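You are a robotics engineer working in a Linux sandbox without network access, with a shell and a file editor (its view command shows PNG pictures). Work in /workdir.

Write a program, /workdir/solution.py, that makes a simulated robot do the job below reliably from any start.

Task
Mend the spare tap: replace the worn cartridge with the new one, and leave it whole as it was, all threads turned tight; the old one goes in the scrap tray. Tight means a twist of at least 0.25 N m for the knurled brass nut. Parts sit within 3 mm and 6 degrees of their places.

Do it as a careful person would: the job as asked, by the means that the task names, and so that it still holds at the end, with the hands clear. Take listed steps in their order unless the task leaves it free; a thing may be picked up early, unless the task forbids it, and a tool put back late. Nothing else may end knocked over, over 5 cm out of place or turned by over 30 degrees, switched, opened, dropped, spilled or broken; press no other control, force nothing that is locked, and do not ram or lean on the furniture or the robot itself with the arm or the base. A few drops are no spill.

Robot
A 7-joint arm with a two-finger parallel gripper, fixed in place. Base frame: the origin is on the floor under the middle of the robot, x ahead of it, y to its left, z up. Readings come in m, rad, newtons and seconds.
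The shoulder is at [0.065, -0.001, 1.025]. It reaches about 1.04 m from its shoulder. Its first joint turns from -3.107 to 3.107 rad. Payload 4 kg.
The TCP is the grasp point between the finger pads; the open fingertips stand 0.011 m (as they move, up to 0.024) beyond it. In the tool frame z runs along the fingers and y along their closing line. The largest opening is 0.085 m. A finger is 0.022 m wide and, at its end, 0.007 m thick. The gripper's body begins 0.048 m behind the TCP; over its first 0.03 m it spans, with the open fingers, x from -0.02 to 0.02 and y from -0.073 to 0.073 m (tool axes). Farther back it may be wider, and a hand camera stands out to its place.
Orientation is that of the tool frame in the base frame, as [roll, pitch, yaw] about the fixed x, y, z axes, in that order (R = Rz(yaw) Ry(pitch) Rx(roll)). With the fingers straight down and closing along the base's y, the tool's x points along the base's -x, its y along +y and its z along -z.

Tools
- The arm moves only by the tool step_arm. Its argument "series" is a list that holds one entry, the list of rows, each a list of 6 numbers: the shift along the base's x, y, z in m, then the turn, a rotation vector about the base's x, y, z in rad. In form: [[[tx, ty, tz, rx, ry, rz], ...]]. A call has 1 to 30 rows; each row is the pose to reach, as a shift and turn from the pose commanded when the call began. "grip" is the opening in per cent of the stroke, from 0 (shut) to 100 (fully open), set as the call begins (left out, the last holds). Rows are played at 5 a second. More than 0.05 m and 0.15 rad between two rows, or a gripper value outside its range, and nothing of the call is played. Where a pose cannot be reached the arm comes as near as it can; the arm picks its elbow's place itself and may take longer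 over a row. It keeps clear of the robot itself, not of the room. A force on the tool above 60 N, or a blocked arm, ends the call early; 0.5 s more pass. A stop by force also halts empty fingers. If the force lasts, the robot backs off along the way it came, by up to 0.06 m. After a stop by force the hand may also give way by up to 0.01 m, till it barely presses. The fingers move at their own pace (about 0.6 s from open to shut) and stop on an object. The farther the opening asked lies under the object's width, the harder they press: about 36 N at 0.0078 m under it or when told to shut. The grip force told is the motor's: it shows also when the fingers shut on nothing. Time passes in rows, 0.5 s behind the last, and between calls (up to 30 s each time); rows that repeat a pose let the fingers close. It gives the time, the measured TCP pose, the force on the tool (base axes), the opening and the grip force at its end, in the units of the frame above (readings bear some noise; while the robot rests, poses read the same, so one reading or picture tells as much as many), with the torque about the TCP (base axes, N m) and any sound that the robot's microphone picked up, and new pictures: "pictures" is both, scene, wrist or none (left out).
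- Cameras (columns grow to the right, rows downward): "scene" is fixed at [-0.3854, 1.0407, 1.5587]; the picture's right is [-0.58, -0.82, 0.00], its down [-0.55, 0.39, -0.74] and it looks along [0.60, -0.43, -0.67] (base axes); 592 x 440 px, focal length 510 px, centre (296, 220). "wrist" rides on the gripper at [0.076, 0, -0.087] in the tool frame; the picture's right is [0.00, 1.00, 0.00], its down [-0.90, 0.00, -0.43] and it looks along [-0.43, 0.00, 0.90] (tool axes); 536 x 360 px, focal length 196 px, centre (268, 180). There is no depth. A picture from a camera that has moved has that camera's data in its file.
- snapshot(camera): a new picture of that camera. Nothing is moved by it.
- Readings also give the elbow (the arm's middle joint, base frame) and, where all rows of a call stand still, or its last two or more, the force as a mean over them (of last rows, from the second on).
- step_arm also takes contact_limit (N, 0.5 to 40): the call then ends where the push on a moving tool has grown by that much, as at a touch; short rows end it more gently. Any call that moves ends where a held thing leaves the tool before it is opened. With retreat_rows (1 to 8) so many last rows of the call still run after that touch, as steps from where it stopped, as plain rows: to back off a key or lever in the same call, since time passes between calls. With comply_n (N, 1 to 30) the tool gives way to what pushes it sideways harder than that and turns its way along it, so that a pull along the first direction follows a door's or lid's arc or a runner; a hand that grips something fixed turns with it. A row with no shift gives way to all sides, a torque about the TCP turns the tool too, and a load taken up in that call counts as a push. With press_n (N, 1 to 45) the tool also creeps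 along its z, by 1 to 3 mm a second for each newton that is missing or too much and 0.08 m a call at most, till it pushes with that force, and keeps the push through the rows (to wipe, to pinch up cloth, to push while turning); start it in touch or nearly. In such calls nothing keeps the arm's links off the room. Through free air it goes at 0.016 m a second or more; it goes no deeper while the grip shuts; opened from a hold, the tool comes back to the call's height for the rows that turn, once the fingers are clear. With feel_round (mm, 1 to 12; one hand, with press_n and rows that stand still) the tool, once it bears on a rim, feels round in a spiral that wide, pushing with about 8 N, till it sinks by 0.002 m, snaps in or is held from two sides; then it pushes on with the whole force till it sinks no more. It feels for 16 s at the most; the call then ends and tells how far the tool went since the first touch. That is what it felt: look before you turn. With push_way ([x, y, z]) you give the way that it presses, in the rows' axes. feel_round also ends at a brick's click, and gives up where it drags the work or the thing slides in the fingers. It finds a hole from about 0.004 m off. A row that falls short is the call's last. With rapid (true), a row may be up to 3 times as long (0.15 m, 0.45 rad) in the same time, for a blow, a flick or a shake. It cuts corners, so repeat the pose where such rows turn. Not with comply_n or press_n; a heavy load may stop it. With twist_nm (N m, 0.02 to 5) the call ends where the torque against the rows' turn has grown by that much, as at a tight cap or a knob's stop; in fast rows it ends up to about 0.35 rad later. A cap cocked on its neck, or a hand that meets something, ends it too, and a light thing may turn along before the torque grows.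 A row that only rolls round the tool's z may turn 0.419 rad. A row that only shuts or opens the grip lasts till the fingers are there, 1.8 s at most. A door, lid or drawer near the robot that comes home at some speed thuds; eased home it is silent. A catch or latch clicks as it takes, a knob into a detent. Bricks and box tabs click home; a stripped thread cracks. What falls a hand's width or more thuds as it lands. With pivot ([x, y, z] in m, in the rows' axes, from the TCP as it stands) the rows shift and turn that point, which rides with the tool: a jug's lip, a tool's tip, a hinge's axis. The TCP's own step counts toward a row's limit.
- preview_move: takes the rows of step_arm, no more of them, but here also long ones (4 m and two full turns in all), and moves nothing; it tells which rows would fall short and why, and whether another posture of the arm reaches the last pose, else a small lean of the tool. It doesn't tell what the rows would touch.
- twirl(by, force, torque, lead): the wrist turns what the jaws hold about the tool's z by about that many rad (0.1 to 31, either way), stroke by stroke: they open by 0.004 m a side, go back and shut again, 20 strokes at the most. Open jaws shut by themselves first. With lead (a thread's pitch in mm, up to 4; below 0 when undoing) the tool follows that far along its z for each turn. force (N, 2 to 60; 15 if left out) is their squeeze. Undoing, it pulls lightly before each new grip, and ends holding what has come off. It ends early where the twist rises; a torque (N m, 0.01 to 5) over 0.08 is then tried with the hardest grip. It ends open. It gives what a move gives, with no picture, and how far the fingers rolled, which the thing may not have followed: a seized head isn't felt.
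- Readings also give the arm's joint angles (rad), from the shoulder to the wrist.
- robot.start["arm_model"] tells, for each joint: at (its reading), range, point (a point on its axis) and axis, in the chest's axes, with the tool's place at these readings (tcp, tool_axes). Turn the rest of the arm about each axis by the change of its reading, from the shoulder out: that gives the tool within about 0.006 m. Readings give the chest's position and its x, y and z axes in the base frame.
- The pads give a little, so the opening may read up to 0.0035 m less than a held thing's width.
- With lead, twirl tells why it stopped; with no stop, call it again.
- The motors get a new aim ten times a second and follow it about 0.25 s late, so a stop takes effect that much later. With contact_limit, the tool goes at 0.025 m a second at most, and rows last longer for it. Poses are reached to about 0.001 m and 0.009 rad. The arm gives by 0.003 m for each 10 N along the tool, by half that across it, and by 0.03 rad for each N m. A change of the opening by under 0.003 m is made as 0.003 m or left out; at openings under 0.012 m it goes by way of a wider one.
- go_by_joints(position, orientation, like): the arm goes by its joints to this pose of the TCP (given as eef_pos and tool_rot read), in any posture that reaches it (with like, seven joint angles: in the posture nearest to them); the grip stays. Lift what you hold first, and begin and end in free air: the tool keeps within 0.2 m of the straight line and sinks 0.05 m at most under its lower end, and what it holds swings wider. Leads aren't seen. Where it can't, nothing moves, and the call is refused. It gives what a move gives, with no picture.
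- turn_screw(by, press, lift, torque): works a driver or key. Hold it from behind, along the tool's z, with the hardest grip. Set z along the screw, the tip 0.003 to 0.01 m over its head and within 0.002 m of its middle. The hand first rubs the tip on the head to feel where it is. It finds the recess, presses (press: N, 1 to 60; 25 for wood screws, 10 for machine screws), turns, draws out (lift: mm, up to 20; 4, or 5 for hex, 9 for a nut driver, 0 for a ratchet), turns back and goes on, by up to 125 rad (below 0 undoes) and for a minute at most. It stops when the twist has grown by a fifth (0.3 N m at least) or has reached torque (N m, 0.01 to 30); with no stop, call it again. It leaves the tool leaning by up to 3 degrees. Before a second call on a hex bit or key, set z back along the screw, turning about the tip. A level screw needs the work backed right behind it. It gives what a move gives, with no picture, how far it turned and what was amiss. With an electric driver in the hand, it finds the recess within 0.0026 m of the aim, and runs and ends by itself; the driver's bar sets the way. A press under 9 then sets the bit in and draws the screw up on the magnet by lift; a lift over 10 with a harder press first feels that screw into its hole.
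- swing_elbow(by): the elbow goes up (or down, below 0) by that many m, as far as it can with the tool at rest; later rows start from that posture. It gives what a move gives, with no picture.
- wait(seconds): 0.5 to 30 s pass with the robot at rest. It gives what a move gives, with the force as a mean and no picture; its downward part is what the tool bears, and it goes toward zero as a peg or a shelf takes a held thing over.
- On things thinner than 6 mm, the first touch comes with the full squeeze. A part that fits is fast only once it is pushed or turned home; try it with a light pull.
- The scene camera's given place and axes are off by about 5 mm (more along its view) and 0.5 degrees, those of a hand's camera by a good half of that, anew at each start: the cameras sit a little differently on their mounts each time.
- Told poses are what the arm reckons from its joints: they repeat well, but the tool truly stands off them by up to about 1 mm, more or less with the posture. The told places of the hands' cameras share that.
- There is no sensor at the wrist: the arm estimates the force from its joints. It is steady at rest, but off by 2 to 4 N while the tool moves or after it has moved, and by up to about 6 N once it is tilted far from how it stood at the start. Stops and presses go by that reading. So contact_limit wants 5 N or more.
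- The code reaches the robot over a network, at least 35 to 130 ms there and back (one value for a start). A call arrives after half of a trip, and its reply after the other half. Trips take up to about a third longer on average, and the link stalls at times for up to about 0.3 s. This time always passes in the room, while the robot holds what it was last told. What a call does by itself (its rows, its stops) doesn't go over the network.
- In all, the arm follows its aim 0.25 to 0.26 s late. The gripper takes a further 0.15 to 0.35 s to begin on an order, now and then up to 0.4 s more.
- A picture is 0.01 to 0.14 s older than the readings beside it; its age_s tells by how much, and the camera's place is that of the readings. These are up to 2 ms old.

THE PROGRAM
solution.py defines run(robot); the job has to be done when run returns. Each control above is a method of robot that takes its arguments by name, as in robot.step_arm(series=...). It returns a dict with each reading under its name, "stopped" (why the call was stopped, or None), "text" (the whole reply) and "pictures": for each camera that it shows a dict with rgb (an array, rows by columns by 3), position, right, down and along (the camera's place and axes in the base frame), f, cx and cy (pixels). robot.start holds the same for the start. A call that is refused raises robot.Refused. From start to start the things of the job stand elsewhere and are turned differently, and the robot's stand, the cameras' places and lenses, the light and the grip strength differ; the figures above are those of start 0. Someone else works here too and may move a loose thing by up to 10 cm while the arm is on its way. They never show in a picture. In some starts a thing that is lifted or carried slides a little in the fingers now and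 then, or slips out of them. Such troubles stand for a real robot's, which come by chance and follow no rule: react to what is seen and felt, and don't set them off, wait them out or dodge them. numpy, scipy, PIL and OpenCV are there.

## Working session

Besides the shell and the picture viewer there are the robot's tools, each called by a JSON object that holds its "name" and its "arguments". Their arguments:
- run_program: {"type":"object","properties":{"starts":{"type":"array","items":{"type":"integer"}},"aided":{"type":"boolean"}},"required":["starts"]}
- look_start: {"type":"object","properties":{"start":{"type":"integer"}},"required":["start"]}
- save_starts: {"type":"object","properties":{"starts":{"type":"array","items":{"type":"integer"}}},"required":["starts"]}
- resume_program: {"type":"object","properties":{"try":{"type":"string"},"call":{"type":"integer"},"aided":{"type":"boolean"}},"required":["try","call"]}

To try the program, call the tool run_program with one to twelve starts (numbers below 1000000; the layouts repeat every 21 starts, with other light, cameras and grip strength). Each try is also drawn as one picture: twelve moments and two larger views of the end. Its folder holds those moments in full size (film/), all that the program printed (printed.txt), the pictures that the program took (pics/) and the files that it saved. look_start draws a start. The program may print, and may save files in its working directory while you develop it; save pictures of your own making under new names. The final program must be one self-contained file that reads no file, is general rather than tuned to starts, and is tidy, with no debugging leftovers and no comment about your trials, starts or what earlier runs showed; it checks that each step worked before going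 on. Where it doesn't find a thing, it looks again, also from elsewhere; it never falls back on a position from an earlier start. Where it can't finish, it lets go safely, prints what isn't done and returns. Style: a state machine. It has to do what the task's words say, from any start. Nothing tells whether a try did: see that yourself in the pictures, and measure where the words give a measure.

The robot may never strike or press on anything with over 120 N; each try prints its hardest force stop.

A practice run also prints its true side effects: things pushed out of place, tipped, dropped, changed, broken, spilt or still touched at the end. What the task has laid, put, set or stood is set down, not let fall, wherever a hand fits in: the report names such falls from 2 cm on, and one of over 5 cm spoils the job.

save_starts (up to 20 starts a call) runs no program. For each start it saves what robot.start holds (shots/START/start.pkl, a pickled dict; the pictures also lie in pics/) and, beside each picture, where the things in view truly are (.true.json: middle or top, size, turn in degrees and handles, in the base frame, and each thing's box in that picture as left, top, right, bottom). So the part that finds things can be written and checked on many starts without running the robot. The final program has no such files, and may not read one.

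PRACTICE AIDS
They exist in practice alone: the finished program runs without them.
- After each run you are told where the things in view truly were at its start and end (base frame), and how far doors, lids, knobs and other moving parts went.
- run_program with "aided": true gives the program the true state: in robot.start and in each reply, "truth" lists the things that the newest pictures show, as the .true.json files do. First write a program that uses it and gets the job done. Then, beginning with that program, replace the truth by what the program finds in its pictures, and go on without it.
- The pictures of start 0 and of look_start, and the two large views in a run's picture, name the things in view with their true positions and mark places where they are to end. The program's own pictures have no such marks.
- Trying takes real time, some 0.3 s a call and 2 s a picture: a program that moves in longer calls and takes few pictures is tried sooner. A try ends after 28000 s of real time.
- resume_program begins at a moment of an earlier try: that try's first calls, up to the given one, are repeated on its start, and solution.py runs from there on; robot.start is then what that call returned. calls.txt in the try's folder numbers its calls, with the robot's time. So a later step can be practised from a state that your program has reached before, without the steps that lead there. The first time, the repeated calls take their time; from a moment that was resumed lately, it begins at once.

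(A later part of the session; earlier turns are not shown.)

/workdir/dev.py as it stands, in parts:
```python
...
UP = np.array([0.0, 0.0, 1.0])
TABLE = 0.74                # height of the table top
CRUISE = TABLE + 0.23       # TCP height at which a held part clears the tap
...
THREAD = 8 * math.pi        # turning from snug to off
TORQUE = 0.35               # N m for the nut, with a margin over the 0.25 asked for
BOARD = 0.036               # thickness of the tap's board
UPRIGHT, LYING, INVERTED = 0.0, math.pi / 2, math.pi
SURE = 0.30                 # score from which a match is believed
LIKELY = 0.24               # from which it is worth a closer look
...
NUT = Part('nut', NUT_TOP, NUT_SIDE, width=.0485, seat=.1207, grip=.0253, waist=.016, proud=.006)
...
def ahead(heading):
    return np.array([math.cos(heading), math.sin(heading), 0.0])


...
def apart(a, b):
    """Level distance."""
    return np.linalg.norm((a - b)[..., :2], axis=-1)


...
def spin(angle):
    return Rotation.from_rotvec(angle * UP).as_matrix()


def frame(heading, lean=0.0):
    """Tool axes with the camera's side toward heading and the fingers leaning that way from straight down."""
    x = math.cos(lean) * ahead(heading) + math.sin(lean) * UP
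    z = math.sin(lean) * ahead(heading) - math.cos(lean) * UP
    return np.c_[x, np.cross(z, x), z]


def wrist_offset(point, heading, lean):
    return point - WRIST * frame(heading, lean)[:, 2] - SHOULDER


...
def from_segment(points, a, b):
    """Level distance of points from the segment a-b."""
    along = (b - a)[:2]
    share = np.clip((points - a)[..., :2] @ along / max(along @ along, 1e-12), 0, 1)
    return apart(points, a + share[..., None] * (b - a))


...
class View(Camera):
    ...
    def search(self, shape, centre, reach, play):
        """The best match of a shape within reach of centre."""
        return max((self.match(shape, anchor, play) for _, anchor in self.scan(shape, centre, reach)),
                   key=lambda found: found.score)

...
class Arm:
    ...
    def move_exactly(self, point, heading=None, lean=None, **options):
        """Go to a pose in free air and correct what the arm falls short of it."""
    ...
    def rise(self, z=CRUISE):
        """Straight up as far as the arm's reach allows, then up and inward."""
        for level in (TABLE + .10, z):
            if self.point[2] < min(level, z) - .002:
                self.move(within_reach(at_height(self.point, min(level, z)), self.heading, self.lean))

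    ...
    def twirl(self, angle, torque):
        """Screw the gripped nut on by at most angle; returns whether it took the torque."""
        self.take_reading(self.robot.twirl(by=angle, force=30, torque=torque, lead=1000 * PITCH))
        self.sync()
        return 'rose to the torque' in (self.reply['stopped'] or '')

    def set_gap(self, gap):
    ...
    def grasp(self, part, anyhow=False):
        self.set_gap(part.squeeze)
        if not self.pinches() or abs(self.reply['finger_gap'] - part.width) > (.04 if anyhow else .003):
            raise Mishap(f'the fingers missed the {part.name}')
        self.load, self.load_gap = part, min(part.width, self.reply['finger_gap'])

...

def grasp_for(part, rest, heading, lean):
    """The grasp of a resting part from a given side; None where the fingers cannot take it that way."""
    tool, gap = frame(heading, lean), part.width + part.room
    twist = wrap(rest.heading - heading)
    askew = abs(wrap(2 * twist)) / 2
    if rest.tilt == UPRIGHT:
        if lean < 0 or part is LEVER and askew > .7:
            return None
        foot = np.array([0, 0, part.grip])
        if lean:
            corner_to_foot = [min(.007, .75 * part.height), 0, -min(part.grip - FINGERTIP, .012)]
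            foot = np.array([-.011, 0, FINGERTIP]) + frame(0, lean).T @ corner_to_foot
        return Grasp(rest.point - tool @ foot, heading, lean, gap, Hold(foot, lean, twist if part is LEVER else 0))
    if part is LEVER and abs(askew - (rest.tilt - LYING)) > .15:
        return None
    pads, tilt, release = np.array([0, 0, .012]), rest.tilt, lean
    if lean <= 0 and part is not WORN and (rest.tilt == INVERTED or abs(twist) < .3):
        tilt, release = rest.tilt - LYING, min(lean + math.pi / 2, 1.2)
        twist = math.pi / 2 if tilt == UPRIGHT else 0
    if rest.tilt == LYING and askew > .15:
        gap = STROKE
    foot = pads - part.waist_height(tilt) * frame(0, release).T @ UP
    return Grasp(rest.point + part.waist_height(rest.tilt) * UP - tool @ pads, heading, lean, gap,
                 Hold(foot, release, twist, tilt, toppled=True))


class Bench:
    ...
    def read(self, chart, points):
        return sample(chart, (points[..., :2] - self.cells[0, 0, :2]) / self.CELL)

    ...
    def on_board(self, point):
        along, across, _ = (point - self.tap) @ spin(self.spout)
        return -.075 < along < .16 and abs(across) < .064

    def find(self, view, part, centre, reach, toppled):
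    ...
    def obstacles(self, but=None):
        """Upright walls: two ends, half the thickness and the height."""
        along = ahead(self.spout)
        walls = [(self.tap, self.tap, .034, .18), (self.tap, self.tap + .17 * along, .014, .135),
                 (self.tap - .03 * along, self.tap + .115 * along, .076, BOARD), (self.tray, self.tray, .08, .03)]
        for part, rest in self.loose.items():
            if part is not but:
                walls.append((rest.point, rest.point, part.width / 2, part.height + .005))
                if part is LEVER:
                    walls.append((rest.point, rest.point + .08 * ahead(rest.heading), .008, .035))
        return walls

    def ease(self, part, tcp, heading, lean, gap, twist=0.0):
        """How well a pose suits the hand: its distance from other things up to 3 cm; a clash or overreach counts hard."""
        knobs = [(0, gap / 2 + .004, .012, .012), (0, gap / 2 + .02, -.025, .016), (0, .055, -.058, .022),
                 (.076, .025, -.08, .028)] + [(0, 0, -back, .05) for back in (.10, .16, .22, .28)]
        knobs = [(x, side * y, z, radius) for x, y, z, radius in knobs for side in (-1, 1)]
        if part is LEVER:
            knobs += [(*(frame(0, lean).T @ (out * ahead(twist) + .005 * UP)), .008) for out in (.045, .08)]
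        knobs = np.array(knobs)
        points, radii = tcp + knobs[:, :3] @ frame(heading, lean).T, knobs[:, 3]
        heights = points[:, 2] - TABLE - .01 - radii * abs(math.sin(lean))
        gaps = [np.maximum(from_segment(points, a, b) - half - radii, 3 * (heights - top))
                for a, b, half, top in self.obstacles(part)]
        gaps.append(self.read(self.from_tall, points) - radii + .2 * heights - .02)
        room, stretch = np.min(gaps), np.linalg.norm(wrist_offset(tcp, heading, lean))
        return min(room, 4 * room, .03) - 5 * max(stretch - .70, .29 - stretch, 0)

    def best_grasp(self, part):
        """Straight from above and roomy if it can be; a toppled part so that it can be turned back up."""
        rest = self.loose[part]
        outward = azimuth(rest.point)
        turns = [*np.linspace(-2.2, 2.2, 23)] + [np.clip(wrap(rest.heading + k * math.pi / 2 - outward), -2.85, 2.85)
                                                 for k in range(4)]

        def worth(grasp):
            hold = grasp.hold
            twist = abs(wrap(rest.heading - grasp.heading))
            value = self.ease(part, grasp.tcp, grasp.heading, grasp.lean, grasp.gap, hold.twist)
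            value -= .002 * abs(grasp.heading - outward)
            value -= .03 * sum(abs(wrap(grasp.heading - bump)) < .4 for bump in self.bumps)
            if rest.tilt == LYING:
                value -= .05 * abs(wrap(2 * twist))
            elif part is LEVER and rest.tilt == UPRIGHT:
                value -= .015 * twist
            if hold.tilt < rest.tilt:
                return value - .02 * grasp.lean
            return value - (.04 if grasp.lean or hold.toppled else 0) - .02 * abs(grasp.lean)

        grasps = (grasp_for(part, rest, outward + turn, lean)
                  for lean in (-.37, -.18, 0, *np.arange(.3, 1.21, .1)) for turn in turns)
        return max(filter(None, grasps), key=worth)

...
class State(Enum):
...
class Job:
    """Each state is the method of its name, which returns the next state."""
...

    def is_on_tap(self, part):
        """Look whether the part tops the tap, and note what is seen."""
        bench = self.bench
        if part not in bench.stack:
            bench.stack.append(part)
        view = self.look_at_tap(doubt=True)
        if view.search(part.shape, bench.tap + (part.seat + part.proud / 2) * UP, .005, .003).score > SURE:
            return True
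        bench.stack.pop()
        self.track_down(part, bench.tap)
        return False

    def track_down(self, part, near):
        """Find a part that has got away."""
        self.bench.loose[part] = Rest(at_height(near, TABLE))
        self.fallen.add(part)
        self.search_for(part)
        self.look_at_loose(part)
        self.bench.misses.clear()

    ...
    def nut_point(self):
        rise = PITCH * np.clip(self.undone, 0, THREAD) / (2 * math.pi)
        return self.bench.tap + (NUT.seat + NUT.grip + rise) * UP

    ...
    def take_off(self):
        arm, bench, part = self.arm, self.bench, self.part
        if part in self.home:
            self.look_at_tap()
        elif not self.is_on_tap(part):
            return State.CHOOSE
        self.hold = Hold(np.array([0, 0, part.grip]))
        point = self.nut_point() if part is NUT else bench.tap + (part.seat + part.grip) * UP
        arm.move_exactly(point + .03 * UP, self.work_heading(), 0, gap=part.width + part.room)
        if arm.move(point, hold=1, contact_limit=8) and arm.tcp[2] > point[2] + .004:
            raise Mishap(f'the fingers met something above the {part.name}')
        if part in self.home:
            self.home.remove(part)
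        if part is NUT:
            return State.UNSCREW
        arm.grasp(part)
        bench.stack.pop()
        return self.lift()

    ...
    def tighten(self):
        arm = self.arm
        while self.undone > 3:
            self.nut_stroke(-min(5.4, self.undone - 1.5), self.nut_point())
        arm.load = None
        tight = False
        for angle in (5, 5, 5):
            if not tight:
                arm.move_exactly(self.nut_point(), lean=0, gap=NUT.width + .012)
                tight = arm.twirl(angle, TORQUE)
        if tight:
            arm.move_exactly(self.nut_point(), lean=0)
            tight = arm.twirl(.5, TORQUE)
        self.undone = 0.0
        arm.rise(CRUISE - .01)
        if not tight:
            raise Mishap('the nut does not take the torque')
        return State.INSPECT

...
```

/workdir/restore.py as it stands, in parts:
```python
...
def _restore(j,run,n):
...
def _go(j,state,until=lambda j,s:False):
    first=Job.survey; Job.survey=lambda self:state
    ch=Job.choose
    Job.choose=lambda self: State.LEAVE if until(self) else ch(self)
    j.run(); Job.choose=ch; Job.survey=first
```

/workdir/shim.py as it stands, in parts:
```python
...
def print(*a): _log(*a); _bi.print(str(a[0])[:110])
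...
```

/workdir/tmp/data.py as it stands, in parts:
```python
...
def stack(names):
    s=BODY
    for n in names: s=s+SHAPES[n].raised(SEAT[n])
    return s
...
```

View /workdir/tmp/a.png

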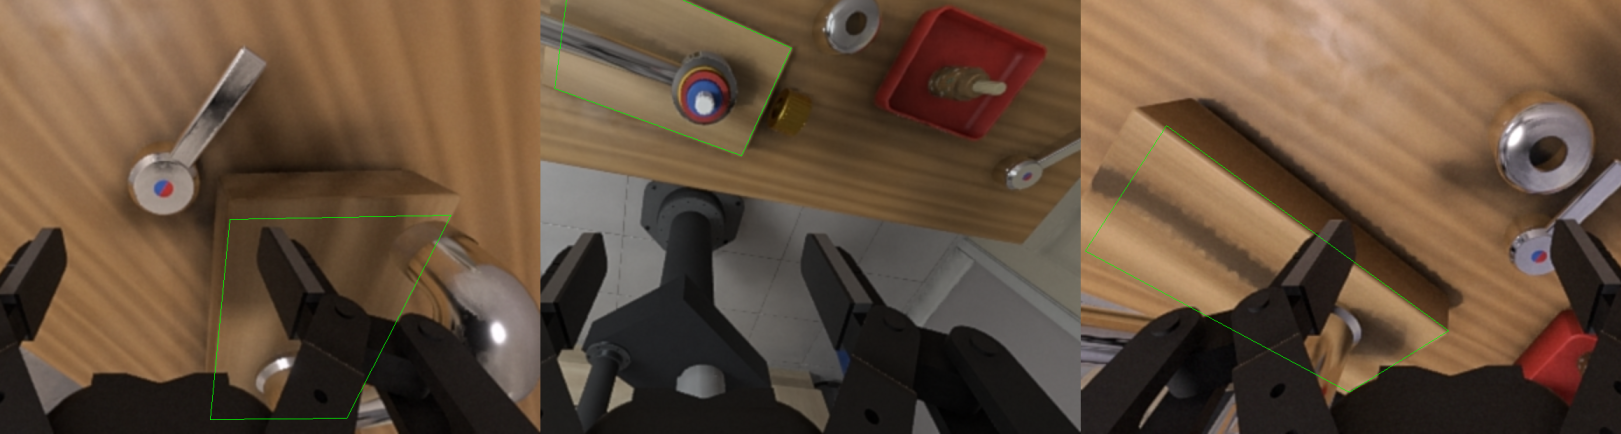

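```bash
cd /workdir && python - <<'E'
s=open('dev.py').read()
def rep(a,b,n=1):
    global s
    assert s.count(a)==n,(s.count(a),a)
    s=s.replace(a,b)
rep("""BOARD = 0.036               # thickness of the tap's board
""","""BOARD = 0.036               # thickness of the tap's board
BOARD_CORNERS = np.array([[-.075, -.065, 0], [.165, -.065, 0], [.165, .065, 0], [-.075, .065, 0]])
""")
rep("    return Rotation.from_rotvec(angle * UP).as_matrix()\n","    return np.array([ahead(angle), ahead(angle + math.pi / 2), UP]).T\n")
rep("""    x = math.cos(lean) * ahead(heading) + math.sin(lean) * UP
    z = math.sin(lean) * ahead(heading) - math.cos(lean) * UP
    return np.c_[x, np.cross(z, x), z]
""","""    cos, sin = math.cos(lean), math.sin(lean)
    return spin(heading) @ [[cos, 0, sin], [0, -1, 0], [sin, 0, -cos]]
""")
rep("""    along = (b - a)[:2]
    share = np.clip((points - a)[..., :2] @ along / max(along @ along, 1e-12), 0, 1)
    return apart(points, a + share[..., None] * (b - a))
""","""    along, offset = (b - a)[..., :2], (points - a)[..., :2]
    share = np.clip((offset * along).sum(-1) / ((along * along).sum(-1) + 1e-12), 0, 1)
    return apart(offset, share[..., None] * along)
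""")
rep("""        along, across, _ = (point - self.tap) @ spin(self.spout)
        return -.075 < along < .16 and abs(across) < .064
""","""        local = (point - self.tap) @ spin(self.spout)
        return bool(np.all((BOARD_CORNERS[0] < local)[:2] & (local < BOARD_CORNERS[2])[:2]))
""")
rep("""        along = ahead(self.spout)
        walls = [(self.tap, self.tap, .034, .18), (self.tap, self.tap + .17 * along, .014, .135),
                 (self.tap - .03 * along, self.tap + .115 * along, .076, BOARD), (self.tray, self.tray, .08, .03)]
""","""        along, corners = ahead(self.spout), self.tap + BOARD_CORNERS @ spin(self.spout).T
        walls = [(self.tap, self.tap, .034, .18), (self.tap, self.tap + .17 * along, .014, .135),
                 (self.tap - .01 * along, self.tap + .10 * along, .065, BOARD), (self.tray, self.tray, .08, .03)]
        walls += [(corners[i - 1], corners[i], .002, BOARD) for i in range(4)]
""")
rep('''        """How well a pose suits the hand: its distance from other things up to 3 cm; a clash or overreach counts hard."""
        knobs = [(0, gap / 2 + .004, .012, .012), (0, gap / 2 + .02, -.025, .016), (0, .055, -.058, .022),
                 (.076, .025, -.08, .028)] + [(0, 0, -back, .05) for back in (.10, .16, .22, .28)]
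''','''        """How well a pose suits the hand: its room up to 3 cm, with a clash or an overreach counting hard."""
        knobs = [(x, gap / 2 + .004, .012, .005) for x in (-.008, .008)]
        knobs += [(0, gap / 2 + .02, -.025, .016), (0, .055, -.058, .022), (.076, .025, -.08, .028)]
        knobs += [(0, 0, -back, .05) for back in (.10, .16, .22, .28)]
''')
rep("""        gaps = [np.maximum(from_segment(points, a, b) - half - radii, 3 * (heights - top))
                for a, b, half, top in self.obstacles(part)]
        gaps.append(self.read(self.from_tall, points) - radii + .2 * heights - .02)
        room, stretch = np.min(gaps), np.linalg.norm(wrist_offset(tcp, heading, lean))
""","""        a, b, half, top = (np.array(column)[:, None] for column in zip(*self.obstacles(part)))
        room = min(np.maximum(from_segment(points, a, b) - half - radii, 3 * (heights - top)).min(),
                   (self.read(self.from_tall, points) - radii + .2 * heights - .02).min())
        stretch = np.linalg.norm(wrist_offset(tcp, heading, lean))
""")
rep("""        grasps = (grasp_for(part, rest, outward + turn, lean)
                  for lean in (-.37, -.18, 0, *np.arange(.3, 1.21, .1)) for turn in turns)
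""","""        grasps = (grasp_for(part, rest, outward + turn, lean, room)
                  for lean in (-.37, -.18, 0, *np.arange(.3, 1.21, .1)) for turn in turns for room in (part.room, .009))
""")
rep("def grasp_for(part, rest, heading, lean):","def grasp_for(part, rest, heading, lean, room):")
rep("    tool, gap = frame(heading, lean), part.width + part.room\n","    tool, gap = frame(heading, lean), part.width + room\n")
rep("            value -= .002 * abs(grasp.heading - outward)\n","            value -= .002 * abs(grasp.heading - outward) + .008 * (grasp.gap < part.width + part.room)\n")
# top part
rep('''    def is_on_tap(self, part):
        """Look whether the part tops the tap, and note what is seen."""''','''    def find_on_tap(self, part):
        """Look whether the part tops the tap; returns the match, or None once it has been found elsewhere."""''')
rep("""        if view.search(part.shape, bench.tap + (part.seat + part.proud / 2) * UP, .005, .003).score > SURE:
            return True
        bench.stack.pop()
        self.track_down(part, bench.tap)
        return False
""","""        found = view.search(part.shape, bench.tap + (part.seat + part.proud / 2) * UP, .005, .003)
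        if found.score > SURE:
            return found
        bench.stack.pop()
        self.track_down(part, bench.tap)
        return None
""")
rep("elif not self.is_on_tap(part):","elif not self.find_on_tap(part):")
rep("            self.is_on_tap(part)\n","            self.find_on_tap(part)\n")
rep("""        if not self.is_on_tap(part):
            print(f'INSPECT: the {part.name} is not on the tap')
""","""        found = self.find_on_tap(part)
        if not found:
            print(f'INSPECT: the {part.name} is not on the tap')
        elif found.point[2] > TABLE + part.seat + .0035:
            print(f'INSPECT: the {part.name} sits too high')
""")
# tightening
rep('''        """Screw the gripped nut on by at most angle; returns whether it took the torque."""''','''        """Screw the nut on by at most angle; returns after what angle it took the torque, or None."""''')
rep("        return 'rose to the torque' in (self.reply['stopped'] or '')\n","        return abs(self.reply['fingers rolled']) if 'rose to the torque' in (self.reply['stopped'] or '') else None\n")
rep("""        tight = False
        for angle in (5, 5, 5):
            if not tight:
                arm.move_exactly(self.nut_point(), lean=0, gap=NUT.width + .012)
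                tight = arm.twirl(angle, TORQUE)
        if tight:
            arm.move_exactly(self.nut_point(), lean=0)
            tight = arm.twirl(.5, TORQUE)
        self.undone = 0.0
        arm.rise(CRUISE - .01)
        if not tight:
""","""        self.undone, rolled = 0.0, None
        for torque in TORQUES:
            arm.move_exactly(self.nut_point(), lean=0, gap=NUT.width + .012)
            rolled = arm.twirl(5 if rolled is None else 1, torque)
            if rolled is not None and rolled < .1:
                break
        arm.rise(CRUISE - .01)
        if rolled is None:
""")
rep("""TORQUE = 0.35               # N m for the nut, with a margin over the 0.25 asked for
""","""TORQUES = 4 * (0.35,) + 3 * (0.3,)      # N m for the nut: over the 0.25 asked for, and less once the fingers slip
""")
open('dev.py','w').write(s)
import importlib,sys,numpy as np
sys.path.insert(0,'.')
import dev,dev_v2
print(np.abs(dev.frame(.7,.4)-dev_v2.frame(.7,.4)).max(),np.abs(dev.spin(.7)-dev_v2.spin(.7)).max())
E
python tmp/t6.py | cut -c1-150 | tail -8; (cat dev.py shim.py restore.py; cat <<'E'
def run(robot):
    j=Job(robot); _restore(j,'020_start49',26); j.fallen.add(NUT); _go(j,State.PICK_UP,lambda j:NUT in j.home)
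E
) > solution.py
```

```text
1.1102230246251565e-16 1.1102230246251565e-16
       [0., 1., 0.],
       [0., 0., 1.]]), foot=array([0., 0., 0.])), width=0.0347, seat=0.104, grip=0.053, waist=0.019, proud=0.0, squeeze=0.0, room=0.018, press_gap=0.0
lever [0.525 0.495 0.74 ] 0.6791538853602548 0.0 0.28398457 0.029405046588778006 1.5055437088012695
dome [0.165 0.66  0.74 ] 0.6683000822983203 0.0 0.14398447 0.03 1.0157980918884277
nut [0.42  0.345 0.74 ] 0.49862310415779215 -1.375 0.10499998 0.02725 1.0581750869750977
washer [0.57 0.21 0.74] 0.5515432893254607 0.8250000000000002 0.11199997 0.02835 1.818941354751587
Grasp(tcp=array([0.11780104, 0.8093322 , 0.78053229]), heading=np.float64(1.4994991886453588), lean=np.float64(0.4), gap=0.0527, hold=Hold(foot=array(
new cartridge [0.165 0.57  0.74 ] 0.5795903725908074 -0.09999999999999987 0.08098449 0.0298 1.4026927947998047
```

{"name": "resume_program", "arguments": {"try": "020_start49", "call": 220, "aided": true}}

```text
start 49: the program ran to its end; ended at 603 s after 172 calls; force stops 0; side effects: none; picture: runs/023_start49/film.png
truly, at the start (base frame, m): spare tap middle [0.368, 0.546, 0.806], turned -54.0 degrees; new cartridge middle [0.167, 0.726, 0.781], turned 139.0 degrees; chrome dome middle [0.399, 0.503, 0.879], turned -54.0 degrees; tap lever middle [0.381, 0.529, 0.918], turned -54.0 degrees; scrap top [0.642, 0.344, 0.744], turned -51.0 degrees
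truly, at the end (base frame, m): spare tap middle [0.369, 0.546, 0.806], turned -54.0 degrees; new cartridge middle [0.4, 0.503, 0.88], turned -177.0 degrees; red washer middle [0.4, 0.504, 0.884], turned -49.0 degrees; knurled brass nut middle [0.495, 0.39, 0.755], turned -43.0 degrees; chrome dome middle [0.555, 0.466, 0.761], turned 161.0 degrees; tap lever middle [0.722, 0.174, 0.756], turned -165.0 degrees; worn cartridge middle [0.639, 0.341, 0.78], turned -140.0 degrees; scrap top [0.642, 0.344, 0.744], turned -51.0 degrees; scrap tray middle [0.642, 0.344, 0.755], turned -51.0 degrees
FIT: the arm does not reach its aim
FIT: the arm does not reach its aim
FIT: the arm does not reach its aim
FIT: the arm does not reach its aim
FIT: the arm does not reach its aim
FIT: the arm does not reach its aim
FIT: the arm does not reach its aim
FIT: the arm does not reach its aim
FIT: the arm does not reach its aim
FIT: the arm does not reach its aim
FIT: the arm does not reach its aim
FIT: the arm does not reach its aim
FIT: too many attempts at FIT
Not done: the nut is not home on the tap; the dome is not home on the tap; the lever is not home on the tap.
```

```bash
cd /workdir; cat runs/023_start49/log.txt | grep -v "^   search\|   roll" | cut -c1-200
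```

```text
   tray [0.639, 0.342, 0.744] 
[387.9] pick_up nut (pic 1)
   grasp turn 1.21 lean 0.5 release 0.5 ease -0.133
   rest nut 0.015 True 0.0 [0.406, 0.4972, 0.7401] 0.0 0 err [-57.0, 79.2, 4.1] tilt 90 35.0 0.8
   rest nut 0.16 False 0.24 [0.4635, 0.4156, 0.742] 0.0 0 err [0.5, -2.4, 6.0] tilt 90 35.0 0.3
   rest nut 0.12 False 0.06 [0.3936, 0.4835, 0.776] 0.0 0 err [-69.4, 65.5, 40.0] tilt 90 35.0 0.2
   rest nut 0.16 True 0.42 [0.4637, 0.4165, 0.742] 1.6 -55 err [0.7, -1.5, 6.0] tilt 90 35.0 4.7
   rest nut 0.12 True 0.14 [0.4542, 0.4518, 0.776] 1.6 -146 err [-8.8, 33.8, 40.0] tilt 90 35.0 3.2
   grasp turn -1.76 lean 0 release 1.2 ease 0.016
   rest nut 0.015 True 0.43 [0.4623, 0.4183, 0.7408] 1.6 124 err [-0.7, 0.3, 4.8] tilt 90 35.0 0.9
   grasp turn -1.78 lean 0 release 0 ease 0.012
[427.7] set_down nut (pic 4)
   spot [0.495, 0.39, 0.74] radius 0.584 edge 0.14 tall 0.355 turn 0.55 ease 0.029
   lowered, excess 0.7 gap 0.0475 30.2 F [0.3, 1.1, 0.1]
[446.0] pick_up nut (pic 5)
   grasp turn -2.59 lean -0.18 release 1.2 ease 0.03
   rest nut 0.015 True 0.41 [0.4949, 0.3884, 0.7398] 1.6 -108 err [-1.1, -2.6, 4.8] tilt 90 163.0 1.7
   grasp turn -2.61 lean -0.18 release 1.2 ease 0.03
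[473.1] set_down nut (pic 6)
   spot [0.495, 0.39, 0.74] radius 0.584 edge 0.14 tall 0.355 turn 0.3 ease 0.019
   lowered, excess 13.5 gap 0.0475 30.1 F [1.7, 4.6, 3.1]
[494.4] pick_up nut (pic 7)
   grasp turn -2.2 lean 0 release 0 ease 0.026
   rest nut 0.015 True 0.52 [0.4939, 0.3879, 0.739] 0.0 0 err [-0.1, -0.1, -1.0] tilt 0 -43.0 1.5
   grasp turn -2.2 lean 0 release 0 ease 0.028
[518.0] fit nut (pic 8)
      ['out of reach, approached as far as the arm can: row 2 (row 2: joint 6, 7 at its end (1 is at the shoulder); short by 0.004 m and 0.14 rad)']  [0.437, 0.45, 0.9692]
   tap [0.4002, 0.5029] err [-0.3, 0.2] spout err -0.6 2
   hold 0.62 d [-1.3, 0.1, -0.9] [0.9, 0.0] err [-1.3, 0.3, -0.8] tilt 0
      ['out of reach, approached as far as the arm can: row 1 (row 1: joint 6, 7 at its end (1 is at the shoulder); short by 0.01 m and 0.105 rad)']  [0.4369, 0.4491, 0.9695]
      ['out of reach, approached as far as the arm can: row 1 (row 1: joint 6, 7 at its end (1 is at the shoulder); short by 0.01 m and 0.105 rad)']  [0.4368, 0.4491, 0.9692]
      ['out of reach, approached as far as the arm can: row 1 (row 1: joint 6, 7 at its end (1 is at the shoulder); short by 0.01 m and 0.105 rad)']  [0.4367, 0.4482, 0.9688]
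      ['out of reach, approached as far as the arm can: row 1 (row 1: joint 6, 7 at its end (1 is at the shoulder); short by 0.01 m and 0.105 rad)']  [0.4366, 0.4483, 0.9686]
FIT: the arm does not reach its aim
   at [0.4366, 0.4483, 0.9686] 0.0488 30.7  []
    [([0.437, 0.448, 0.959], 125.0, 0)]
[528.1] recover nut (pic 9)
[528.1] fit nut (pic 9)
      ['out of reach, approached as far as the arm can: row 1 (row 1: joint 6, 7 at its end (1 is at the shoulder); short by 0.003 m and 0.105 rad)']  [0.4355, 0.4484, 0.9685]
   tap [0.4003, 0.503] err [-0.1, 0.2] spout err -0.4 2
   hold 0.63 d [-0.1, 0.1, 0.0] [1.0, -0.0] err [-0.9, 0.6, -0.1] tilt 0
      ['out of reach, approached as far as the arm can: row 1 (row 1: joint 6, 7 at its end (1 is at the shoulder); short by 0.01 m and 0.105 rad)']  [0.4356, 0.4474, 0.9682]
      ['out of reach, approached as far as the arm can: row 1 (row 1: joint 6, 7 at its end (1 is at the shoulder); short by 0.01 m and 0.105 rad)']  [0.4356, 0.4475, 0.9682]
      ['out of reach, approached as far as the arm can: row 1 (row 1: joint 6, 7 at its end (1 is at the shoulder); short by 0.01 m and 0.105 rad)']  [0.4354, 0.4468, 0.9676]
      ['out of reach, approached as far as the arm can: row 1 (row 1: joint 6, 7 at its end (1 is at the shoulder); short by 0.01 m and 0.105 rad)']  [0.4348, 0.4459, 0.9675]
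FIT: the arm does not reach its aim
   at [0.4348, 0.4459, 0.9675] 0.0488 30.5  []
    [([0.435, 0.446, 0.958], 126.0, 0)]
[532.3] recover nut (pic 10)
[533.1] fit nut (pic 10)
      ['out of reach, approached as far as the arm can: row 1 (row 1: joint 6, 7 at its end (1 is at the shoulder); short by 0.004 m and 0.105 rad)']  [0.4349, 0.4459, 0.9692]
   tap [0.4004, 0.5028] err [-0.0, 0.1] spout err -0.5 2
   hold 0.63 d [-0.0, 0.0, -0.1] [1.0, -0.0] err [-1.5, -0.0, -0.9] tilt 0
      ['out of reach, approached as far as the arm can: row 1 (row 1: joint 6, 7 at its end (1 is at the shoulder); short by 0.012 m and 0.122 rad)']  [0.4348, 0.4451, 0.969]
      ['out of reach, approached as far as the arm can: row 1 (row 1: joint 6, 7 at its end (1 is at the shoulder); short by 0.012 m and 0.122 rad)']  [0.4348, 0.4451, 0.9689]
      ['out of reach, approached as far as the arm can: row 1 (row 1: joint 6, 7 at its end (1 is at the shoulder); short by 0.012 m and 0.122 rad)']  [0.4345, 0.4438, 0.9688]
      ['out of reach, approached as far as the arm can: row 1 (row 1: joint 6, 7 at its end (1 is at the shoulder); short by 0.012 m and 0.122 rad)']  [0.4345, 0.4429, 0.9684]
FIT: the arm does not reach its aim
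   at [0.4345, 0.4429, 0.9684] 0.0488 30.1  []
    [([0.434, 0.443, 0.959], 126.0, 1)]
[537.2] recover nut (pic 11)
[537.2] fit nut (pic 11)
      ['out of reach, approached as far as the arm can: row 1 (row 1: joint 6, 7 at its end (1 is at the shoulder); short by 0.005 m and 0.122 rad)']  [0.4344, 0.4429, 0.9684]
   tap [0.4003, 0.5028] err [-0.1, 0.1] spout err -0.6 2
   hold 0.62 d [0.0, 0.0, 0.1] [1.0, -0.0] err [-1.4, 0.3, -1.0] tilt 1
      ['out of reach, approached as far as the arm can: row 1 (row 1: joint 6, 7 at its end (1 is at the shoulder); short by 0.012 m and 0.122 rad)']  [0.4344, 0.4419, 0.9684]
      ['out of reach, approached as far as the arm can: row 1 (row 1: joint 6, 7 at its end (1 is at the shoulder); short by 0.012 m and 0.122 rad)']  [0.4337, 0.442, 0.9681]
      ['out of reach, approached as far as the arm can: row 1 (row 1: joint 6, 7 at its end (1 is at the shoulder); short by 0.012 m and 0.122 rad)']  [0.4335, 0.441, 0.9678]
      ['out of reach, approached as far as the arm can: row 1 (row 1: joint 6, 7 at its end (1 is at the shoulder); short by 0.012 m and 0.122 rad)']  [0.4326, 0.4412, 0.9675]
FIT: the arm does not reach its aim
   at [0.4326, 0.4412, 0.9675] 0.0488 30.4  []
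    [([0.432, 0.441, 0.958], 126.0, 1)]
[541.5] recover nut (pic 12)
[542.3] fit nut (pic 12)
      ['out of reach, approached as far as the arm can: row 1 (row 1: joint 6, 7 at its end (1 is at the shoulder); short by 0.004 m and 0.105 rad)']  [0.4328, 0.4412, 0.9692]
   tap [0.4, 0.5029] err [-0.4, 0.2] spout err -0.4 2
   hold 0.62 d [0.1, -0.4, 0.2] [1.0, -0.0] err [-1.0, -0.5, -0.6] tilt 0
      ['out of reach, approached as far as the arm can: row 1 (row 1: joint 6, 7 at its end (1 is at the shoulder); short by 0.012 m and 0.122 rad)']  [0.4328, 0.4413, 0.9693]
      ['out of reach, approached as far as the arm can: row 1 (row 1: joint 6, 7 at its end (1 is at the shoulder); short by 0.013 m and 0.122 rad)']  [0.4326, 0.4402, 0.9692]
      ['out of reach, approached as far as the arm can: row 1 (row 1: joint 6, 7 at its end (1 is at the shoulder); short by 0.013 m and 0.122 rad)']  [0.4326, 0.4402, 0.9691]
      ['out of reach, approached as far as the arm can: row 1 (row 1: joint 6, 7 at its end (1 is at the shoulder); short by 0.013 m and 0.122 rad)']  [0.4318, 0.4399, 0.9676]
FIT: the arm does not reach its aim
   at [0.4318, 0.4399, 0.9676] 0.0488 31.0  []
    [([0.432, 0.44, 0.958], 127.0, 0)]
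[546.5] recover nut (pic 13)
[547.3] fit nut (pic 13)
      ['out of reach, approached as far as the arm can: row 1 (row 1: joint 6, 7 at its end (1 is at the shoulder); short by 0.005 m and 0.122 rad)']  [0.4317, 0.439, 0.9707]
   tap [0.3999, 0.5029] err [-0.6, 0.2] spout err -0.5 2
   hold 0.61 d [0.1, -0.2, -0.3] [0.9, -0.0] err [-1.1, 0.1, -0.4] tilt 0
      ['out of reach, approached as far as the arm can: row 1 (row 1: joint 6, 7 at its end (1 is at the shoulder); short by 0.012 m and 0.122 rad)']  [0.4317, 0.439, 0.9706]
      ['out of reach, approached as far as the arm can: row 1 (row 1: joint 6, 7 at its end (1 is at the shoulder); short by 0.013 m and 0.122 rad)']  [0.4314, 0.4384, 0.9697]
      ['out of reach, approached as far as the arm can: row 1 (row 1: joint 6, 7 at its end (1 is at the shoulder); short by 0.013 m and 0.122 rad)']  [0.4312, 0.4385, 0.9701]
      ['out of reach, approached as far as the arm can: row 1 (row 1: joint 6, 7 at its end (1 is at the shoulder); short by 0.013 m and 0.122 rad)']  [0.43, 0.4378, 0.9691]
FIT: the arm does not reach its aim
   at [0.43, 0.4378, 0.9691] 0.0488 30.8  []
    [([0.43, 0.438, 0.959], 127.0, 0)]
[551.5] recover nut (pic 14)
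[551.5] fit nut (pic 14)
      ['out of reach, approached as far as the arm can: row 1 (row 1: joint 6, 7 at its end (1 is at the shoulder); short by 0.006 m and 0.122 rad)']  [0.4299, 0.4378, 0.9691]
   tap [0.4003, 0.5031] err [-0.2, 0.4] spout err -0.6 2
   hold 0.62 d [0.2, 0.5, -0.0] [0.8, -0.0] err [-1.1, -0.2, -0.8] tilt 0
      ['out of reach, approached as far as the arm can: row 1 (row 1: joint 6, 7 at its end (1 is at the shoulder); short by 0.012 m and 0.122 rad)']  [0.4298, 0.4369, 0.9689]
      ['out of reach, approached as far as the arm can: row 1 (row 1: joint 6, 7 at its end (1 is at the shoulder); short by 0.013 m and 0.105 rad)']  [0.4296, 0.437, 0.9685]
      ['out of reach, approached as far as the arm can: row 1 (row 1: joint 6, 7 at its end (1 is at the shoulder); short by 0.013 m and 0.105 rad)']  [0.4285, 0.4371, 0.9686]
      ['out of reach, approached as far as the arm can: row 1 (row 1: joint 6, 7 at its end (1 is at the shoulder); short by 0.013 m and 0.105 rad)']  [0.4288, 0.4359, 0.9684]
FIT: the arm does not reach its aim
   at [0.4288, 0.4359, 0.9684] 0.0488 30.7  []
    [([0.428, 0.436, 0.959], 128.0, 1)]
[555.8] recover nut (pic 15)
[555.8] fit nut (pic 15)
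      ['out of reach, approached as far as the arm can: row 1 (row 1: joint 6, 7 at its end (1 is at the shoulder); short by 0.006 m and 0.105 rad)']  [0.4287, 0.436, 0.9681]
   tap [0.4003, 0.503] err [-0.2, 0.2] spout err -0.7 2
   hold 0.6 d [-0.0, -0.3, -0.2] [0.8, -0.0] err [-0.9, 0.2, -1.0] tilt 1
      ['out of reach, approached as far as the arm can: row 1 (row 1: joint 6, 7 at its end (1 is at the shoulder); short by 0.012 m and 0.105 rad)']  [0.4287, 0.436, 0.9679]
      ['out of reach, approached as far as the arm can: row 1 (row 1: joint 6, 7 at its end (1 is at the shoulder); short by 0.013 m and 0.105 rad)']  [0.4275, 0.4352, 0.9677]
      ['out of reach, approached as far as the arm can: row 1 (row 1: joint 6, 7 at its end (1 is at the shoulder); short by 0.013 m and 0.105 rad)']  [0.4274, 0.4352, 0.9674]
      ['out of reach, approached as far as the arm can: row 1 (row 1: joint 6, 7 at its end (1 is at the shoulder); short by 0.013 m and 0.105 rad)']  [0.4263, 0.4356, 0.9657]
FIT: the arm does not reach its aim
   at [0.4263, 0.4356, 0.9657] 0.0488 30.8  []
    [([0.426, 0.436, 0.956], 128.0, 1)]
[560.0] recover nut (pic 16)
[560.8] fit nut (pic 16)
      ['out of reach, approached as far as the arm can: row 1 (row 1: joint 6, 7 at its end (1 is at the shoulder); short by 0.005 m and 0.105 rad)']  [0.4255, 0.4355, 0.9707]
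   tap [0.4001, 0.5026] err [-0.3, -0.1] spout err -0.5 2
   hold 0.6 d [-0.5, 0.1, 0.1] [0.9, -0.0] err [-1.9, 0.3, -0.5] tilt 0
      ['out of reach, approached as far as the arm can: row 1 (row 1: joint 6, 7 at its end (1 is at the shoulder); short by 0.012 m and 0.105 rad)']  [0.4258, 0.4354, 0.9706]
      ['out of reach, approached as far as the arm can: row 1 (row 1: joint 6, 7 at its end (1 is at the shoulder); short by 0.013 m and 0.105 rad)']  [0.4257, 0.4354, 0.9706]
      ['out of reach, approached as far as the arm can: row 1 (row 1: joint 6, 7 at its end (1 is at the shoulder); short by 0.013 m and 0.105 rad)']  [0.4243, 0.4353, 0.9695]
      ['out of reach, approached as far as the arm can: row 1 (row 1: joint 6, 7 at its end (1 is at the shoulder); short by 0.013 m and 0.105 rad)']  [0.4243, 0.4353, 0.9699]
FIT: the arm does not reach its aim
   at [0.4243, 0.4353, 0.9699] 0.0488 30.6  []
    [([0.424, 0.435, 0.96], 129.0, 0)]
[565.0] recover nut (pic 17)
[565.0] fit nut (pic 17)
      ['out of reach, approached as far as the arm can: row 1 (row 1: joint 6, 7 at its end (1 is at the shoulder); short by 0.006 m and 0.105 rad)']  [0.424, 0.4344, 0.9689]
   tap [0.4002, 0.503] err [-0.2, 0.3] spout err -0.6 2
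   hold 0.6 d [0.2, 0.2, -0.1] [0.8, -0.0] err [-0.8, -0.0, -0.7] tilt 0
      ['out of reach, approached as far as the arm can: row 1 (row 1: joint 6, 7 at its end (1 is at the shoulder); short by 0.012 m and 0.105 rad)']  [0.4239, 0.4345, 0.969]
      ['out of reach, approached as far as the arm can: row 1 (row 1: joint 6, 7 at its end (1 is at the shoulder); short by 0.013 m and 0.105 rad)']  [0.4232, 0.4346, 0.9688]
      ['out of reach, approached as far as the arm can: row 1 (row 1: joint 6, 7 at its end (1 is at the shoulder); short by 0.013 m and 0.105 rad)']  [0.4232, 0.4346, 0.9684]
      ['out of reach, approached as far as the arm can: row 1 (row 1: joint 6, 7 at its end (1 is at the shoulder); short by 0.013 m and 0.105 rad)']  [0.4221, 0.4346, 0.9684]
FIT: the arm does not reach its aim
   at [0.4221, 0.4346, 0.9684] 0.0488 31.1  []
    [([0.422, 0.435, 0.958], 130.0, 1)]
[569.3] recover nut (pic 18)
[569.3] fit nut (pic 18)
      ['out of reach, approached as far as the arm can: row 1 (row 1: joint 6, 7 at its end (1 is at the shoulder); short by 0.006 m and 0.105 rad)']  [0.4219, 0.4338, 0.968]
   tap [0.4, 0.5027] err [-0.5, -0.0] spout err -0.7 2
   hold 0.6 d [-0.2, -0.3, 0.3] [0.7, -0.0] err [-1.6, -0.6, -0.5] tilt 1
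      ['out of reach, approached as far as the arm can: row 1 (row 1: joint 6, 7 at its end (1 is at the shoulder); short by 0.012 m and 0.105 rad)']  [0.4219, 0.4338, 0.9681]
      ['out of reach, approached as far as the arm can: row 1 (row 1: joint 6, 7 at its end (1 is at the shoulder); short by 0.013 m and 0.105 rad)']  [0.4211, 0.434, 0.9679]
      ['out of reach, approached as far as the arm can: row 1 (row 1: joint 6, 7 at its end (1 is at the shoulder); short by 0.012 m and 0.105 rad)']  [0.4212, 0.434, 0.9677]
      ['out of reach, approached as far as the arm can: row 1 (row 1: joint 6, 7 at its end (1 is at the shoulder); short by 0.012 m and 0.105 rad)']  [0.42, 0.434, 0.9661]
FIT: the arm does not reach its aim
   at [0.42, 0.434, 0.9661] 0.0488 31.1  []
    [([0.42, 0.434, 0.956], 130.0, 1)]
[573.5] recover nut (pic 19)
[574.3] fit nut (pic 19)
      ['out of reach, approached as far as the arm can: row 1 (row 1: joint 6, 7 at its end (1 is at the shoulder); short by 0.005 m and 0.105 rad)']  [0.42, 0.434, 0.9707]
   tap [0.3999, 0.5028] err [-0.5, 0.1] spout err -0.5 2
   hold 0.59 d [0.3, -0.1, -0.0] [0.9, -0.0] err [-1.0, -0.3, -0.2] tilt 0
      ['out of reach, approached as far as the arm can: row 1 (row 1: joint 6, 7 at its end (1 is at the shoulder); short by 0.012 m and 0.105 rad)']  [0.4193, 0.4336, 0.9704]
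      ['out of reach, approached as far as the arm can: row 1 (row 1: joint 6, 7 at its end (1 is at the shoulder); short by 0.013 m and 0.105 rad)']  [0.4191, 0.4337, 0.9703]
      ['out of reach, approached as far as the arm can: row 1 (row 1: joint 6, 7 at its end (1 is at the shoulder); short by 0.013 m and 0.105 rad)']  [0.4181, 0.4339, 0.969]
      ['out of reach, approached as far as the arm can: row 1 (row 1: joint 6, 7 at its end (1 is at the shoulder); short by 0.012 m and 0.105 rad)']  [0.4181, 0.4339, 0.969]
FIT: the arm does not reach its aim
   at [0.4181, 0.4339, 0.969] 0.0488 30.4  []
    [([0.418, 0.434, 0.959], 131.0, 0)]
[578.5] recover nut (pic 20)
FIT: too many attempts at FIT
[578.5] give_up nut (pic 20)
[578.5] set_down nut (pic 20)
   spot [0.495, 0.39, 0.74] radius 0.584 edge 0.14 tall 0.355 turn -2.2 ease 0.023
   hold 0.53 d [0.7, 0.5, -0.4] [1.0, -0.0] err [0.4, -0.0, -0.3] tilt 0
   lowered, excess 0.6 gap 0.0488 30.7 F [0.5, 0.5, 1.2]
[598.8] leave nut (pic 21)
Not done: the nut is not home on the tap; the dome is not home on the tap; the lever is not home on the tap.
```

```bash
cd /workdir && ls && wc -l dev.py shim.py restore.py
```

```text
aided1.py
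aided2.py
dev.py
dev_v1.py
dev_v2.py
lib0.py
mont.py
pics
pk.py
pl.sh
restore.py
runs
shim.py
shots
solution.py
start0
tmp
vis.py
 1349 dev.py
   94 shim.py
   21 restore.py
 1464 total
```

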